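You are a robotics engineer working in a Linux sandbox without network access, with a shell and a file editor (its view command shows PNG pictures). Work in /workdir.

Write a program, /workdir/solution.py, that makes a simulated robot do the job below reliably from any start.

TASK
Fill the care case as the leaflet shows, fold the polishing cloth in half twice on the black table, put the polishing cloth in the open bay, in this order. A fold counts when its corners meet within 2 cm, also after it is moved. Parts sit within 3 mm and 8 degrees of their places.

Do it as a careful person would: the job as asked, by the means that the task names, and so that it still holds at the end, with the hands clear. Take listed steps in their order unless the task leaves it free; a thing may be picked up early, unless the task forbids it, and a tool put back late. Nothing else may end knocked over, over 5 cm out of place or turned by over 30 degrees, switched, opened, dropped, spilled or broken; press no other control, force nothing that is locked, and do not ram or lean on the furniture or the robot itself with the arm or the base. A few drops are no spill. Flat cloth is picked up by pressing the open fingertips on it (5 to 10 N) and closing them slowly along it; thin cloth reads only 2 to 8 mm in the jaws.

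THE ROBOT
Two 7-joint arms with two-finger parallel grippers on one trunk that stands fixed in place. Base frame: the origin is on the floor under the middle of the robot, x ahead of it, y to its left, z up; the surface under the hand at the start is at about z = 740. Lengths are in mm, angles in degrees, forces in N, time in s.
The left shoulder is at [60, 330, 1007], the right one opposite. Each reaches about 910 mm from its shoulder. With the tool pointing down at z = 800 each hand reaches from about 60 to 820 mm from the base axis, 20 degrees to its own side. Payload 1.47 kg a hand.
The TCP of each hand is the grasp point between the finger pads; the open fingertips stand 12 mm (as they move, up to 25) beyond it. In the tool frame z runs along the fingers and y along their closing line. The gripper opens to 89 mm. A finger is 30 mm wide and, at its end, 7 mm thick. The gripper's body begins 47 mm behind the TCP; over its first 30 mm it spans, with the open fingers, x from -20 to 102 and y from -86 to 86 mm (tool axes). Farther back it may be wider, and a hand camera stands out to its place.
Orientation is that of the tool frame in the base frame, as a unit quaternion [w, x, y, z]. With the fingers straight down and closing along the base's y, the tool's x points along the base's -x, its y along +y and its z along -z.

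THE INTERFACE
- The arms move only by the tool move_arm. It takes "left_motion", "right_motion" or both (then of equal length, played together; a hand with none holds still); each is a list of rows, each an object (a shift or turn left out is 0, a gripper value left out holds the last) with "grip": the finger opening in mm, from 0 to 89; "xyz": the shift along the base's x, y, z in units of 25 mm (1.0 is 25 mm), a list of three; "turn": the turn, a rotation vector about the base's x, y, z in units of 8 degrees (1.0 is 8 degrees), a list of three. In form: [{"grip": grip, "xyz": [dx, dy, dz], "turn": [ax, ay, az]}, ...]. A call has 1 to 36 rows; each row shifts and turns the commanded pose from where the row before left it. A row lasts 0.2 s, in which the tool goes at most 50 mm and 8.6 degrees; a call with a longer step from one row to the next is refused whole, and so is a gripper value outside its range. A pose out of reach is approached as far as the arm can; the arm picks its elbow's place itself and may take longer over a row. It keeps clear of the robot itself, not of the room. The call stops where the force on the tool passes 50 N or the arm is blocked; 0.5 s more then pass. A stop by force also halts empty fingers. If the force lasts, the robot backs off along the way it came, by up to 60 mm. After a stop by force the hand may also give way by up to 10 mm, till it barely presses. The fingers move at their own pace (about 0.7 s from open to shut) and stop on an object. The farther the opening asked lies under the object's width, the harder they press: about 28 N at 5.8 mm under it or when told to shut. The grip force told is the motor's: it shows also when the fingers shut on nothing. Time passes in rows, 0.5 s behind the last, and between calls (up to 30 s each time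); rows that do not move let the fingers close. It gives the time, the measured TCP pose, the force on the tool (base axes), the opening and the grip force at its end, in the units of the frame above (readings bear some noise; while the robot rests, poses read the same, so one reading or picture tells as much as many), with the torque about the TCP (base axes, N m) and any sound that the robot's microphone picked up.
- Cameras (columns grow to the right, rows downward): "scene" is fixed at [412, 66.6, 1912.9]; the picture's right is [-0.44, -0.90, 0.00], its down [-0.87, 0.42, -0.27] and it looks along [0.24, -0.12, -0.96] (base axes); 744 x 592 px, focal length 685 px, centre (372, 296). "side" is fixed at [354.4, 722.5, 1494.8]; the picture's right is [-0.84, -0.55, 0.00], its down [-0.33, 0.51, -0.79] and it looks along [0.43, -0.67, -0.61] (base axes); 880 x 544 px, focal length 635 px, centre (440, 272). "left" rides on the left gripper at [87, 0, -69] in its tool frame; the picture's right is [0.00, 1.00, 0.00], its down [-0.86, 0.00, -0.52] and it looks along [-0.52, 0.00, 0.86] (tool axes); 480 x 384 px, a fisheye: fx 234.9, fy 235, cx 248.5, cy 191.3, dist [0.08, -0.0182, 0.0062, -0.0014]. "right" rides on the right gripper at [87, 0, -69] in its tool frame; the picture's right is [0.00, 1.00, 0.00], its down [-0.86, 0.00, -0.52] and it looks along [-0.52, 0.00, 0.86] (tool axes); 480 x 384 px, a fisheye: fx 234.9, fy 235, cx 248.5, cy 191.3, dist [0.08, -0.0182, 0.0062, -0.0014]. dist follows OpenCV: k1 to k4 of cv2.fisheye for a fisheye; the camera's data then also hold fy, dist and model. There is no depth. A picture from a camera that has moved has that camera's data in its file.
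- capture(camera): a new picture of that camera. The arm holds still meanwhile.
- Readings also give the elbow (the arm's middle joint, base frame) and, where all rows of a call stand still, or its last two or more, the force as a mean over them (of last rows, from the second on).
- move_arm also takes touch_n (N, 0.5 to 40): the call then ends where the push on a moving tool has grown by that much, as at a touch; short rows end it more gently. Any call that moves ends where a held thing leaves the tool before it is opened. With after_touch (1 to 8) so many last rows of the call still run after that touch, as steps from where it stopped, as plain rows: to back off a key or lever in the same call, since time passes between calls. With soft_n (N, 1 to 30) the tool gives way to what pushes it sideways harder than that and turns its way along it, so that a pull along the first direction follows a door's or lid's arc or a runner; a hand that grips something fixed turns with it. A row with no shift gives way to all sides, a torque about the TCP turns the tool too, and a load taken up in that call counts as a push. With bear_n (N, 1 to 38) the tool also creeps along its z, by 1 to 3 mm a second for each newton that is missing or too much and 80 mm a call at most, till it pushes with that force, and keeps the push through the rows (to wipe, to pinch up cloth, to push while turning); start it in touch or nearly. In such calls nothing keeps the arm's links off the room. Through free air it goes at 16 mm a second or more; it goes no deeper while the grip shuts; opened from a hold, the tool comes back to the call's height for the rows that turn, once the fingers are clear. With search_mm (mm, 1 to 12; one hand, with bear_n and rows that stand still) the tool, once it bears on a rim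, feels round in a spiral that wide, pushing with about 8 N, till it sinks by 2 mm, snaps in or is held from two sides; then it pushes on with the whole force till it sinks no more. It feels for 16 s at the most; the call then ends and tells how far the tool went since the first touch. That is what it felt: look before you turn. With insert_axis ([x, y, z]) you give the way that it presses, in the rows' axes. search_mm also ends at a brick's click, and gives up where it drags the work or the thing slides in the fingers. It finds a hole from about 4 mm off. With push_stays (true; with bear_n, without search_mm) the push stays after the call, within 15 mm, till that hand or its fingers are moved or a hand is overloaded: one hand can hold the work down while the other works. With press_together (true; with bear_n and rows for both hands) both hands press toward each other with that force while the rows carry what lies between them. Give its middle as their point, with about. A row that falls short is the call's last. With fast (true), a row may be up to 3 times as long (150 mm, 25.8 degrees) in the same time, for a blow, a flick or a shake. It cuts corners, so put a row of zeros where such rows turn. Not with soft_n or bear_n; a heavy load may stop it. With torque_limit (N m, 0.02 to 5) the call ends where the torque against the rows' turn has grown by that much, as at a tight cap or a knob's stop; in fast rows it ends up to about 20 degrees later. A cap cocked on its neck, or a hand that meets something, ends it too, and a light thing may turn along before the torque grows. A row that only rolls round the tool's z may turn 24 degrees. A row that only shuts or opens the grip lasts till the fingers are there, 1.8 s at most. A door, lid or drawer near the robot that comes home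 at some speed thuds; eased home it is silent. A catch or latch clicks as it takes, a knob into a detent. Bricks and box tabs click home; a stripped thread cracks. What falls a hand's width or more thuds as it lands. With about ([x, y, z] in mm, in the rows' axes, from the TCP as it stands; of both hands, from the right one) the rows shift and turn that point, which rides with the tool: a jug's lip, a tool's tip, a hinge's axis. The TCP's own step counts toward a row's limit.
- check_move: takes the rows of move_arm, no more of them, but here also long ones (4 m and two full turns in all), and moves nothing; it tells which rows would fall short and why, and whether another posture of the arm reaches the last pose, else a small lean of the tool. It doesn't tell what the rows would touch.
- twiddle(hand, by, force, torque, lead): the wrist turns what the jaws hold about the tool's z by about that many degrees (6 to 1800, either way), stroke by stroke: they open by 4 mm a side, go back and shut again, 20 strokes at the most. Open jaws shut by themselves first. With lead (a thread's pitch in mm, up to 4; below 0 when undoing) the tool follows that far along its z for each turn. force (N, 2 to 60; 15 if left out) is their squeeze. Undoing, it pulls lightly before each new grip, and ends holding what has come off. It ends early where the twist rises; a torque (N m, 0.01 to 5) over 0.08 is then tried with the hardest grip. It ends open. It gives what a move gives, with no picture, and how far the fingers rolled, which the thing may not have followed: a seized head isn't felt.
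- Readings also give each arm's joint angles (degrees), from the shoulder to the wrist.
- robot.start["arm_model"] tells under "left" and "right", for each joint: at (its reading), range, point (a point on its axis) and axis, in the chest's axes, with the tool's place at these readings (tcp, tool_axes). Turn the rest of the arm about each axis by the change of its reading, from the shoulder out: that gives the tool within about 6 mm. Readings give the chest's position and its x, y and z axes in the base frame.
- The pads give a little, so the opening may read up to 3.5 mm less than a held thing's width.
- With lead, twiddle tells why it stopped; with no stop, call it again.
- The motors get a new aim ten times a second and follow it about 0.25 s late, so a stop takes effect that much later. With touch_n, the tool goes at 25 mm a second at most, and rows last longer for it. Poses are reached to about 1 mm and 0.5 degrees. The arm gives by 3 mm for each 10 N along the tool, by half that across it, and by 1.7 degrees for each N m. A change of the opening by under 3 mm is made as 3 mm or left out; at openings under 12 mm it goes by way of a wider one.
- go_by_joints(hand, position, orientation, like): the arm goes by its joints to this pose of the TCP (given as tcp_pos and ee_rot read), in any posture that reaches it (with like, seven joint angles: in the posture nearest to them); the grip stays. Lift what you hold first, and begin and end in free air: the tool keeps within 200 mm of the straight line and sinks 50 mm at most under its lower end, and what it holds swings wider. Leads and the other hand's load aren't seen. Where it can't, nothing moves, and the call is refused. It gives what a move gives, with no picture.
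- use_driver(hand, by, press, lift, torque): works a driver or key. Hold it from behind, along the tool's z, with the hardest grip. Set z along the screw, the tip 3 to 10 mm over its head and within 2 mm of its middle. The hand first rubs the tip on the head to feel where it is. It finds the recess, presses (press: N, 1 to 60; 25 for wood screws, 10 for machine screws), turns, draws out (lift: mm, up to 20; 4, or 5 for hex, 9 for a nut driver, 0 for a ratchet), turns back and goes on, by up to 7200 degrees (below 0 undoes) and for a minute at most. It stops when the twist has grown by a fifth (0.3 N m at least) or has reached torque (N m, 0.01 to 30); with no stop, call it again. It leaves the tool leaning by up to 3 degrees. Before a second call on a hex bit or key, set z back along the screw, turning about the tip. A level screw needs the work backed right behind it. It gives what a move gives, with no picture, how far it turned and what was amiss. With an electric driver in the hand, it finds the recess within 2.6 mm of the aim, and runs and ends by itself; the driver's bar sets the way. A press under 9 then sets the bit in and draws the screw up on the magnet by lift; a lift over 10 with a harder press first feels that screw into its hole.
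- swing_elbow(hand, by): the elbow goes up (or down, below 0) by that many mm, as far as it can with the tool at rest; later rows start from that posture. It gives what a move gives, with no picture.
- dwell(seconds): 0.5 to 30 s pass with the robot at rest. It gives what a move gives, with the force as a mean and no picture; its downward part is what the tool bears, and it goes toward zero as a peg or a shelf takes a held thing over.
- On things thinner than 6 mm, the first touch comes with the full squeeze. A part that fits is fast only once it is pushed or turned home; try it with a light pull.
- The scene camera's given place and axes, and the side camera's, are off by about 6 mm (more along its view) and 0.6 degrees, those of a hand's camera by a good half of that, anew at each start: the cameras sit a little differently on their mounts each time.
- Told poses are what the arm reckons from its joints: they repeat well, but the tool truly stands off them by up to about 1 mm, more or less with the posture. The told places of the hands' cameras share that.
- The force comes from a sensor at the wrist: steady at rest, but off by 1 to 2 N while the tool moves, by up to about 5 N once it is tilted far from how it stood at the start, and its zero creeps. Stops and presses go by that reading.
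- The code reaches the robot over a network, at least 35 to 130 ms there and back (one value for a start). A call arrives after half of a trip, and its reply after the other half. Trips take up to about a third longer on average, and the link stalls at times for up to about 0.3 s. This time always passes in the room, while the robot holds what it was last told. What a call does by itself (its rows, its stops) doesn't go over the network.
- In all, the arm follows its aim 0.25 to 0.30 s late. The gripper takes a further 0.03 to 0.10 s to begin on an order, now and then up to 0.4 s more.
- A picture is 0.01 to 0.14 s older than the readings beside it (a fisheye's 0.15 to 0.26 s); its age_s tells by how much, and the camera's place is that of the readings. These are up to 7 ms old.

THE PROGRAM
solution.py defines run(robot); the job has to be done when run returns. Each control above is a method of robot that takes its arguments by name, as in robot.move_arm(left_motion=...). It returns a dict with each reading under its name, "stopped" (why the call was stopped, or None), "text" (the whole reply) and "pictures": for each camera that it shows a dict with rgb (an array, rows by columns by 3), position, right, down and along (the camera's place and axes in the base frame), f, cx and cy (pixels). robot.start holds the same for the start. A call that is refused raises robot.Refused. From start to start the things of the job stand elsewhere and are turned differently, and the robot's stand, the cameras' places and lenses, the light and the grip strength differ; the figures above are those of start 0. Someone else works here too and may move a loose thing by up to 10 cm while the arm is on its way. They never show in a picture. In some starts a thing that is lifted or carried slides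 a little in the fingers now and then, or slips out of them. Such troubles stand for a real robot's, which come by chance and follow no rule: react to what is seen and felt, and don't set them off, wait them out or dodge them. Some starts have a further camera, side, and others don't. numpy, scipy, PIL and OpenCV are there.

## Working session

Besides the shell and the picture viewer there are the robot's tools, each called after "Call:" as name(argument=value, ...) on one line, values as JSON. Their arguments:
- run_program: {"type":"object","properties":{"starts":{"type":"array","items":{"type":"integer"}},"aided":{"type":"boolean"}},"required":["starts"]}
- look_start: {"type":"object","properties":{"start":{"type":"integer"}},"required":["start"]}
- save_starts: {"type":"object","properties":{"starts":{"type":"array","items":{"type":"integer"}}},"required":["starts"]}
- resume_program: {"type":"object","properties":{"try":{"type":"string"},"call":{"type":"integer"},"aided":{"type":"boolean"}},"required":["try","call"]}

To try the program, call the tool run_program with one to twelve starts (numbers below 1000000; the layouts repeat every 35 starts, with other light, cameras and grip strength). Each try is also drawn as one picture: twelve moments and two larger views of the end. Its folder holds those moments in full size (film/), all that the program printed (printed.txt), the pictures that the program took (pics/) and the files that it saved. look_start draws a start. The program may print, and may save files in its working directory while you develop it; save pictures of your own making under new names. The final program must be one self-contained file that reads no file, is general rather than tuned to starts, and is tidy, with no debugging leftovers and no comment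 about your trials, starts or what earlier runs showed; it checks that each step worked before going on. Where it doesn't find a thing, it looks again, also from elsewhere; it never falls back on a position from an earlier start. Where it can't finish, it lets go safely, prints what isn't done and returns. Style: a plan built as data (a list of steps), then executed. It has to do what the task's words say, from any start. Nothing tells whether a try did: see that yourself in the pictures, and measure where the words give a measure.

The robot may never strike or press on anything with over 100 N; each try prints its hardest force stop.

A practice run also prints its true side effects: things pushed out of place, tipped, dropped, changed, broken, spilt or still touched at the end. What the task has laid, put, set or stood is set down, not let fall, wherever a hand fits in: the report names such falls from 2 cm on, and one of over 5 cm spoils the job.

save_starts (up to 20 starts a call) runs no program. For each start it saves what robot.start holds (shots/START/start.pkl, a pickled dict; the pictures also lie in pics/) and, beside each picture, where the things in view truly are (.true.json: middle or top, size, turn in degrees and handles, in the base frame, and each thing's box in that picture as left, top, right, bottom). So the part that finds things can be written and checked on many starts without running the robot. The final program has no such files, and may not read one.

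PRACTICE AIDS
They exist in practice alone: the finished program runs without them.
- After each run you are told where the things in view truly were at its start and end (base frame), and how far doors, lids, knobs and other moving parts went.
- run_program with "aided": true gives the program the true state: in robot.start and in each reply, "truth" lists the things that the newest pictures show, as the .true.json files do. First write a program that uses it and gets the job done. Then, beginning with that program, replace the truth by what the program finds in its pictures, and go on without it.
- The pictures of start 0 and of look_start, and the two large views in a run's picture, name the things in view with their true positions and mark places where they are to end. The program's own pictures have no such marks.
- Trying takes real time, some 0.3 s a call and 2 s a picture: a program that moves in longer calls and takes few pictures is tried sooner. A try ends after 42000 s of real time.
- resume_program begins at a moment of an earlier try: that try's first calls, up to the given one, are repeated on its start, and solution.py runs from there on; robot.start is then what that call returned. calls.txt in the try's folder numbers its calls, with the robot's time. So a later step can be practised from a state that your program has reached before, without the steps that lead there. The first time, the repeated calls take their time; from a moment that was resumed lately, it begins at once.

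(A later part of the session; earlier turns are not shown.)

Call:
run_program(starts=[281,282,284,285])

```text
start 281: the program ran to its end; ended at 803 s after 423 calls; force stops 0; side effects: none; picture: runs/044_start281/film.png
truly, at the start (base frame, mm): care case middle [668.0, -293.0, 760.0], turned 107.0 degrees; groove wash bottle middle [569.0, 278.0, 789.0], turned 128.0 degrees; stylus drops vial middle [530.0, 510.0, 770.0], turned -6.0 degrees; bubble level middle [627.0, 426.0, 756.0], turned 90.0 degrees; singles adapter middle [445.0, 291.0, 759.0], turned -22.0 degrees; tip putty pot middle [752.0, 194.0, 760.0], turned 25.0 degrees; groove brush middle [443.0, 471.0, 759.0], turned -10.0 degrees; polishing cloth middle [600.0, 55.0, 756.0], its own corners [[579.0, 166.0, 741.0], [599.0, 69.0, 741.0], [704.0, -52.0, 741.0], [492.0, 5.0, 741.0]], 30% lying open; black table top [750.0, -20.0, 740.0], turned -90.0 degrees; open bay top [727.0, -275.0, 748.0], turned 107.0 degrees
truly, at the end (base frame, mm): care case middle [666.0, -294.0, 760.0], turned 108.0 degrees; groove wash bottle middle [564.0, -400.0, 797.0], turned 132.0 degrees; stylus drops vial middle [628.0, -390.0, 778.0], turned -98.0 degrees; bubble level middle [542.0, -334.0, 764.0], turned 114.0 degrees; singles adapter middle [522.0, -267.0, 767.0], turned 38.0 degrees; tip putty pot middle [580.0, -239.0, 768.0], turned -17.0 degrees; groove brush middle [604.0, -314.0, 767.0], turned 108.0 degrees; polishing cloth middle [734.0, -273.0, 752.0], its own corners [[773.0, -184.0, 754.0], [773.0, -178.0, 749.0], [772.0, -177.0, 751.0], [771.0, -178.0, 752.0]], 26% lying open; black table top [750.0, -20.0, 740.0], turned -90.0 degrees; open bay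 top [724.0, -275.0, 748.0], turned 108.0 degrees
All done.

start 282: the program ran to its end; ended at 877 s after 454 calls; force stops 0; side effects: none; picture: runs/044_start282/film.png
truly, at the start (base frame, mm): care case middle [714.0, -365.0, 760.0], turned 110.0 degrees; groove wash bottle middle [781.0, 114.0, 789.0], turned -48.0 degrees; stylus drops vial middle [549.0, 260.0, 770.0], turned -32.0 degrees; bubble level middle [491.0, 469.0, 756.0], turned 128.0 degrees; singles adapter middle [684.0, 526.0, 759.0], turned -71.0 degrees; tip putty pot middle [563.0, 169.0, 760.0], turned -47.0 degrees; groove brush middle [603.0, 342.0, 759.0], turned -25.0 degrees; polishing cloth middle [689.0, 132.0, 758.0], its own corners [[656.0, 253.0, 741.0], [688.0, 152.0, 741.0], [794.0, 42.0, 741.0], [600.0, 96.0, 742.0]], 27% lying open; black table top [800.0, 30.0, 740.0], turned -90.0 degrees; open bay top [771.0, -344.0, 748.0], turned 110.0 degrees
truly, at the end (base frame, mm): care case middle [714.0, -365.0, 760.0], turned 110.0 degrees; groove wash bottle middle [615.0, -474.0, 797.0], turned -107.0 degrees; stylus drops vial middle [679.0, -462.0, 778.0], turned -87.0 degrees; bubble level middle [592.0, -409.0, 764.0], turned 68.0 degrees; singles adapter middle [569.0, -342.0, 767.0], turned -128.0 degrees; tip putty pot middle [626.0, -312.0, 768.0], turned -58.0 degrees; groove brush middle [652.0, -387.0, 767.0], turned -70.0 degrees; polishing cloth middle [779.0, -347.0, 756.0], its own corners [[816.0, -259.0, 751.0], [803.0, -244.0, 749.0], [826.0, -271.0, 754.0], [815.0, -261.0, 749.0]], 26% lying open; black table top [800.0, 30.0, 740.0], turned -90.0 degrees; open bay top [771.0, -344.0, 748.0], turned 110.0 degrees
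seat the groove brush: stopped in row 4 (right hand): the held thing left the tool; the commanded pose is now the measured one
put the cloth in the bay: the fingers did not get all of the cloth's layers
All done.

start 284: the program ran to its end; ended at 726 s after 363 calls; force stops 0; side effects: none; picture: runs/044_start284/film.png
truly, at the start (base frame, mm): care case middle [553.0, -411.0, 760.0], turned 54.0 degrees; groove wash bottle middle [396.0, 152.0, 789.0], turned 54.0 degrees; stylus drops vial middle [419.0, 318.0, 770.0], turned -127.0 degrees; bubble level middle [356.0, -14.0, 756.0], turned 114.0 degrees; singles adapter middle [640.0, 108.0, 759.0], turned -142.0 degrees; tip putty pot middle [377.0, 381.0, 760.0], turned 174.0 degrees; groove brush middle [574.0, 203.0, 759.0], turned -36.0 degrees; polishing cloth middle [500.0, 5.0, 756.0], its own corners [[479.0, 116.0, 741.0], [499.0, 19.0, 741.0], [604.0, -102.0, 741.0], [392.0, -45.0, 741.0]], 30% lying open; black table top [650.0, -70.0, 740.0], turned -90.0 degrees; open bay top [603.0, -447.0, 748.0], turned 54.0 degrees
truly, at the end (base frame, mm): care case middle [553.0, -411.0, 760.0], turned 54.0 degrees; groove wash bottle middle [406.0, -393.0, 797.0], turned 4.0 degrees; stylus drops vial middle [453.0, -438.0, 778.0], turned -136.0 degrees; bubble level middle [447.0, -336.0, 764.0], turned 48.0 degrees; singles adapter middle [489.0, -279.0, 767.0], turned 168.0 degrees; tip putty pot middle [546.0, -310.0, 768.0], turned 110.0 degrees; groove brush middle [500.0, -374.0, 767.0], turned -126.0 degrees; polishing cloth middle [597.0, -440.0, 752.0], its own corners [[497.0, -460.0, 754.0], [499.0, -462.0, 749.0], [497.0, -461.0, 751.0], [501.0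, -461.0, 752.0]], 26% lying open; black table top [650.0, -70.0, 740.0], turned -90.0 degrees; open bay top [603.0, -447.0, 748.0], turned 54.0 degrees
seat the groove brush: stopped in row 4 (right hand): the held thing left the tool; the commanded pose is now the measured one
All done.

start 285: the program ran to its end; ended at 929 s after 487 calls; force stops 0; side effects: none; picture: runs/044_start285/film.png
truly, at the start (base frame, mm): care case middle [571.0, -311.0, 760.0], turned 137.0 degrees; groove wash bottle middle [638.0, 171.0, 789.0], turned 99.0 degrees; stylus drops vial middle [344.0, 491.0, 770.0], turned -151.0 degrees; bubble level middle [444.0, 398.0, 756.0], turned 68.0 degrees; singles adapter middle [665.0, 494.0, 759.0], turned 24.0 degrees; tip putty pot middle [346.0, 214.0, 760.0], turned 104.0 degrees; groove brush middle [396.0, 131.0, 759.0], turned 177.0 degrees; polishing cloth middle [463.0, 67.0, 757.0], its own corners [[458.0, 170.0, 741.0], [449.0, 70.0, 741.0], [534.0, -6.0, 746.0], [389.0, 94.0, 741.0]], 25% lying open; black table top [650.0, 30.0, 740.0], turned -90.0 degrees; open bay top [612.0, -267.0, 748.0], turned 137.0 degrees
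truly, at the end (base frame, mm): care case middle [571.0, -311.0, 760.0], turned 137.0 degrees; groove wash bottle middle [533.0, -455.0, 797.0], turned 100.0 degrees; stylus drops vial middle [584.0, -414.0, 778.0], turned 105.0 degrees; bubble level middle [483.0, -406.0, 764.0], turned 21.0 degrees; singles adapter middle [432.0, -358.0, 767.0], turned -11.0 degrees; tip putty pot middle [470.0, -306.0, 768.0], turned 46.0 degrees; groove brush middle [526.0, -360.0, 767.0], turned -43.0 degrees; polishing cloth middle [627.0, -259.0, 758.0], its own corners [[610.0, -160.0, 757.0], [608.0, -165.0, 759.0], [609.0, -166.0, 760.0], [610.0, -164.0, 754.0]], 24% lying open; black table top [650.0, 30.0, 740.0], turned -90.0 degrees; open bay top [613.0, -267.0, 748.0], turned 137.0 degrees
seat the bubble level: the fingers closed without the bubble level
seat the groove brush: the groove brush does not go into its pocket
All done.
```

```bash
cd /workdir; ls -ld --time-style=full-iso runs/044* | awk '{print $7,$9}'; cmp solution.py exp/clean_042.py && echo unchanged
python - <<'E'
import cv2,glob,numpy as np
fs=sorted(glob.glob('runs/044_start282/pics/*.png'))[-12:]
ims=[]
for f in fs:
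    im=cv2.resize(cv2.imread(f),(400,320)); cv2.putText(im,f.split('/')[-1],(5,20),0,0.6,(0,255,0),2); ims.append(im)
cv2.imwrite('view/m282.png',np.vstack([np.hstack(ims[i:i+4]) for i in (0,4,8)]))
E
```

```text
15:14:48.873567024 runs/044_start281
15:16:36.101571546 runs/044_start282
15:14:06.317565229 runs/044_start284
15:19:02.429577718 runs/044_start285
unchanged
```

View /workdir/view/m282.png

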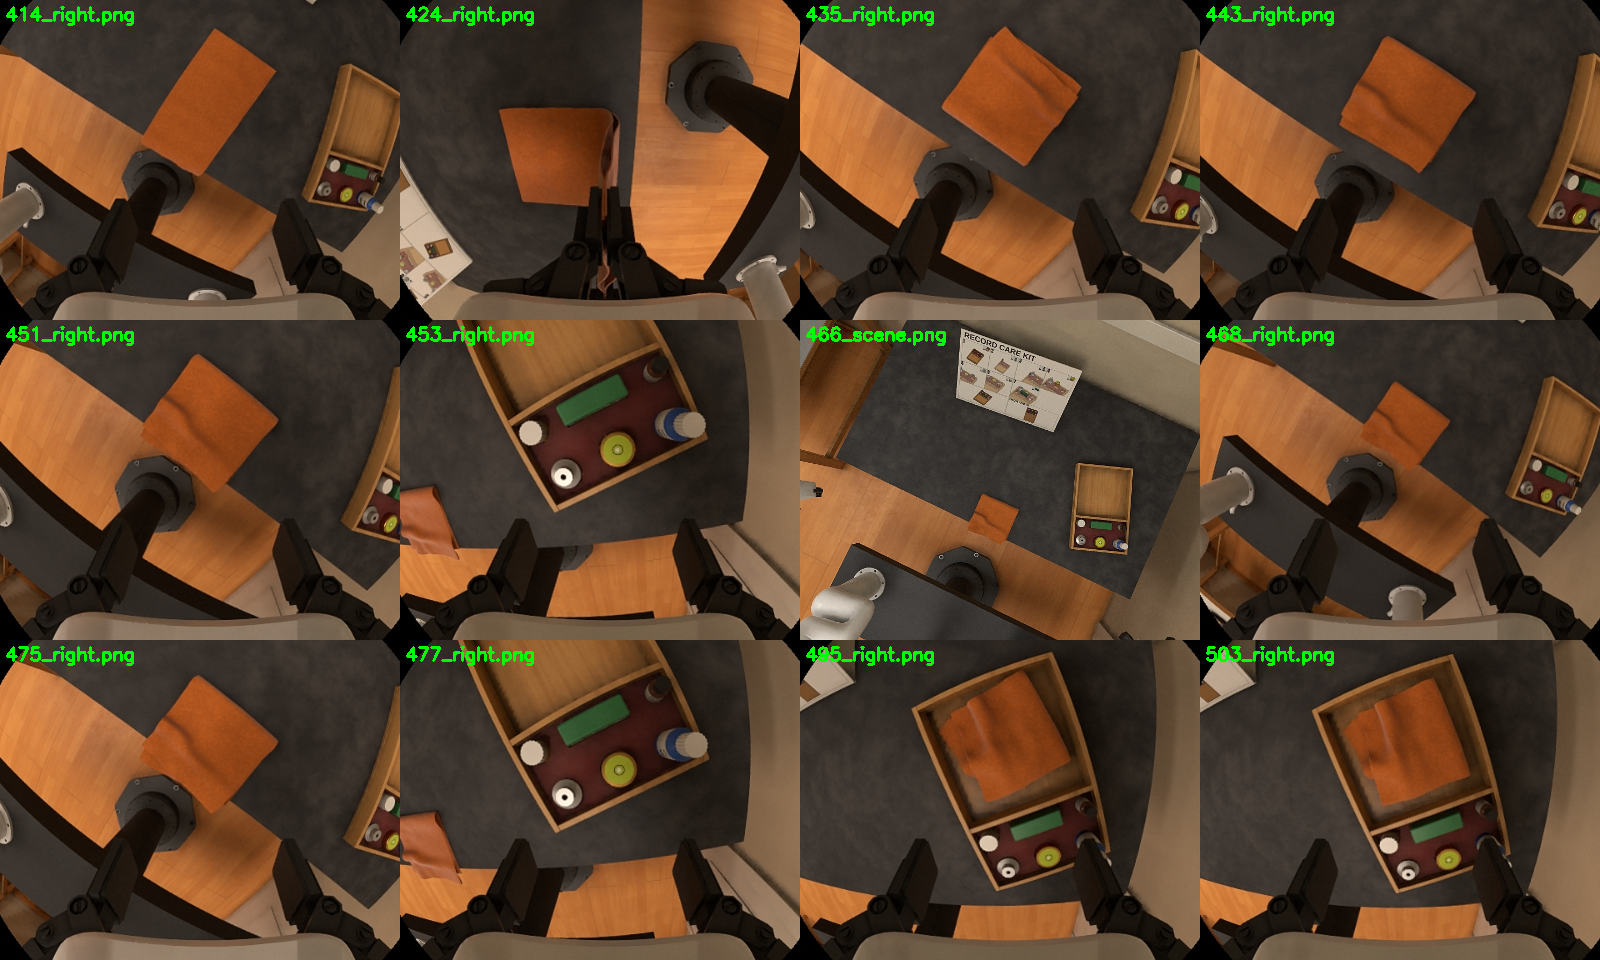

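Call:
run_program(starts=[286,290,292,293])

```text
start 286: the program ran to its end; ended at 706 s after 330 calls; force stops 0; side effects: none; picture: runs/045_start286/film.png
truly, at the start (base frame, mm): care case middle [561.0, -441.0, 760.0], turned -163.0 degrees; groove wash bottle middle [439.0, 283.0, 789.0], turned -110.0 degrees; stylus drops vial middle [728.0, 19.0, 770.0], turned 132.0 degrees; bubble level middle [391.0, 193.0, 756.0], turned 0.0 degrees; singles adapter middle [631.0, 353.0, 759.0], turned -158.0 degrees; tip putty pot middle [408.0, 89.0, 760.0], turned -75.0 degrees; groove brush middle [641.0, 201.0, 759.0], turned -72.0 degrees; polishing cloth middle [547.0, -52.0, 757.0], its own corners [[515.0, 60.0, 741.0], [537.0, -28.0, 741.0], [657.0, -147.0, 741.0], [467.0, -79.0, 741.0]], 26% lying open; black table top [700.0, -70.0, 740.0], turned -90.0 degrees; open bay top [543.0, -383.0, 748.0], turned -163.0 degrees
truly, at the end (base frame, mm): care case middle [561.0, -441.0, 760.0], turned -163.0 degrees; groove wash bottle middle [668.0, -544.0, 797.0], turned 178.0 degrees; stylus drops vial middle [657.0, -480.0, 778.0], turned -180.0 degrees; bubble level middle [600.0, -566.0, 764.0], turned -118.0 degrees; singles adapter middle [533.0, -586.0, 767.0], turned 149.0 degrees; tip putty pot middle [507.0, -528.0, 768.0], turned -150.0 degrees; groove brush middle [581.0, -503.0, 767.0], turned 17.0 degrees; polishing cloth middle [542.0, -372.0, 752.0], its own corners [[448.0, -334.0, 751.0], [449.0, -334.0, 756.0], [450.0, -332.0, 757.0], [449.0, -333.0, 749.0]], 26% lying open; black table top [700.0, -70.0, 740.0], turned -90.0 degrees; open bay top [543.0, -383.0, 748.0], turned -163.0 degrees
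All done.

start 290: the program ran to its end; ended at 909 s after 444 calls; force stops 0; side effects: none; picture: runs/045_start290/film.png
truly, at the start (base frame, mm): care case middle [697.0, -252.0, 760.0], turned 40.0 degrees; groove wash bottle middle [827.0, 291.0, 789.0], turned 7.0 degrees; stylus drops vial middle [485.0, 482.0, 770.0], turned 102.0 degrees; bubble level middle [549.0, 458.0, 756.0], turned 124.0 degrees; singles adapter middle [499.0, 365.0, 759.0], turned 161.0 degrees; tip putty pot middle [674.0, 340.0, 760.0], turned -103.0 degrees; groove brush middle [731.0, 427.0, 759.0], turned 116.0 degrees; polishing cloth middle [688.0, 42.0, 760.0], its own corners [[672.0, 150.0, 741.0], [694.0, 40.0, 741.0], [788.0, -43.0, 745.0], [616.0, 78.0, 761.0]], 24% lying open; black table top [800.0, 30.0, 740.0], turned -90.0 degrees; open bay top [736.0, -299.0, 748.0], turned 40.0 degrees
truly, at the end (base frame, mm): care case middle [697.0, -252.0, 760.0], turned 39.0 degrees; groove wash bottle middle [560.0, -196.0, 797.0], turned -92.0 degrees; stylus drops vial middle [593.0, -253.0, 778.0], turned 49.0 degrees; bubble level middle [615.0, -151.0, 764.0], turned 179.0 degrees; singles adapter middle [669.0, -108.0, 767.0], turned 127.0 degrees; tip putty pot middle [715.0, -153.0, 768.0], turned 176.0 degrees; groove brush middle [656.0, -201.0, 767.0], turned -141.0 degrees; polishing cloth middle [745.0, -300.0, 752.0], its own corners [[721.0, -399.0, 756.0], [718.0, -398.0, 754.0], [733.0, -400.0, 751.0], [733.0, -401.0, 749.0]], 27% lying open; black table top [800.0, 30.0, 740.0], turned -90.0 degrees; open bay top [736.0, -300.0, 748.0], turned 39.0 degrees
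spread the cloth: the fingers closed without the cloth
All done.

start 292: the program ran to its end; ended at 1094 s after 502 calls; force stops 0; side effects: none; picture: runs/045_start292/film.png
truly, at the start (base frame, mm): care case middle [628.0, -441.0, 760.0], turned 173.0 degrees; groove wash bottle middle [703.0, 136.0, 789.0], turned 90.0 degrees; stylus drops vial middle [565.0, 203.0, 770.0], turned 65.0 degrees; bubble level middle [726.0, 457.0, 756.0], turned 146.0 degrees; singles adapter middle [480.0, 273.0, 759.0], turned 66.0 degrees; tip putty pot middle [397.0, 137.0, 760.0], turned 139.0 degrees; groove brush middle [573.0, 363.0, 759.0], turned 10.0 degrees; polishing cloth middle [557.0, -46.0, 763.0], its own corners [[556.0, 94.0, 747.0], [566.0, -39.0, 741.0], [619.0, -78.0, 745.0], [497.0, -26.0, 742.0]], 22% lying open; black table top [700.0, -70.0, 740.0], turned -90.0 degrees; open bay top [635.0, -380.0, 748.0], turned 173.0 degrees
truly, at the end (base frame, mm): care case middle [628.0, -441.0, 760.0], turned 173.0 degrees; groove wash bottle middle [683.0, -578.0, 797.0], turned 24.0 degrees; stylus drops vial middle [700.0, -515.0, 778.0], turned 69.0 degrees; bubble level middle [614.0, -569.0, 764.0], turned -23.0 degrees; singles adapter middle [544.0, -562.0, 767.0], turned -31.0 degrees; tip putty pot middle [544.0, -498.0, 768.0], turned 74.0 degrees; groove brush middle [622.0, -506.0, 767.0], turned -6.0 degrees; polishing cloth middle [643.0, -385.0, 753.0], its own corners [[556.0, -439.0, 753.0], [562.0, -433.0, 764.0], [559.0, -445.0, 749.0], [560.0, -445.0, 753.0]], 26% lying open; black table top [700.0, -70.0, 740.0], turned -90.0 degrees; open bay top [635.0, -380.0, 748.0], turned 173.0 degrees
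spread the cloth: the fingers closed without the cloth
spread the cloth: the fingers closed without the cloth
spread the cloth: the fingers closed without the cloth
All done.

start 293: the program ran to its end; ended at 766 s after 378 calls; force stops 0; side effects: none; picture: runs/045_start293/film.png
truly, at the start (base frame, mm): care case middle [631.0, -365.0, 760.0], turned -139.0 degrees; groove wash bottle middle [671.0, 424.0, 789.0], turned 23.0 degrees; stylus drops vial middle [658.0, 188.0, 770.0], turned -42.0 degrees; bubble level middle [502.0, 407.0, 756.0], turned -62.0 degrees; singles adapter middle [397.0, 112.0, 759.0], turned -97.0 degrees; tip putty pot middle [599.0, 399.0, 760.0], turned 77.0 degrees; groove brush middle [428.0, 499.0, 759.0], turned -85.0 degrees; polishing cloth middle [602.0, 91.0, 757.0], its own corners [[580.0, 206.0, 741.0], [590.0, 96.0, 741.0], [710.0, 2.0, 741.0], [507.0, 62.0, 741.0]], 28% lying open; black table top [700.0, 30.0, 740.0], turned -90.0 degrees; open bay top [591.0, -318.0, 748.0], turned -139.0 degrees
truly, at the end (base frame, mm): care case middle [631.0, -365.0, 760.0], turned -139.0 degrees; groove wash bottle middle [770.0, -417.0, 797.0], turned -48.0 degrees; stylus drops vial middle [735.0, -363.0, 778.0], turned -106.0 degrees; bubble level middle [716.0, -463.0, 764.0], turned -161.0 degrees; singles adapter middle [664.0, -509.0, 767.0], turned -161.0 degrees; tip putty pot middle [616.0, -466.0, 768.0], turned -8.0 degrees; groove brush middle [675.0, -415.0, 767.0], turned -139.0 degrees; polishing cloth middle [588.0, -311.0, 752.0], its own corners [[487.0, -308.0, 751.0], [485.0, -311.0, 756.0], [487.0, -307.0, 756.0], [489.0, -309.0, 749.0]], 27% lying open; black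 table top [700.0, 30.0, 740.0], turned -90.0 degrees; open bay top [591.0, -318.0, 748.0], turned -139.0 degrees
All done.
```

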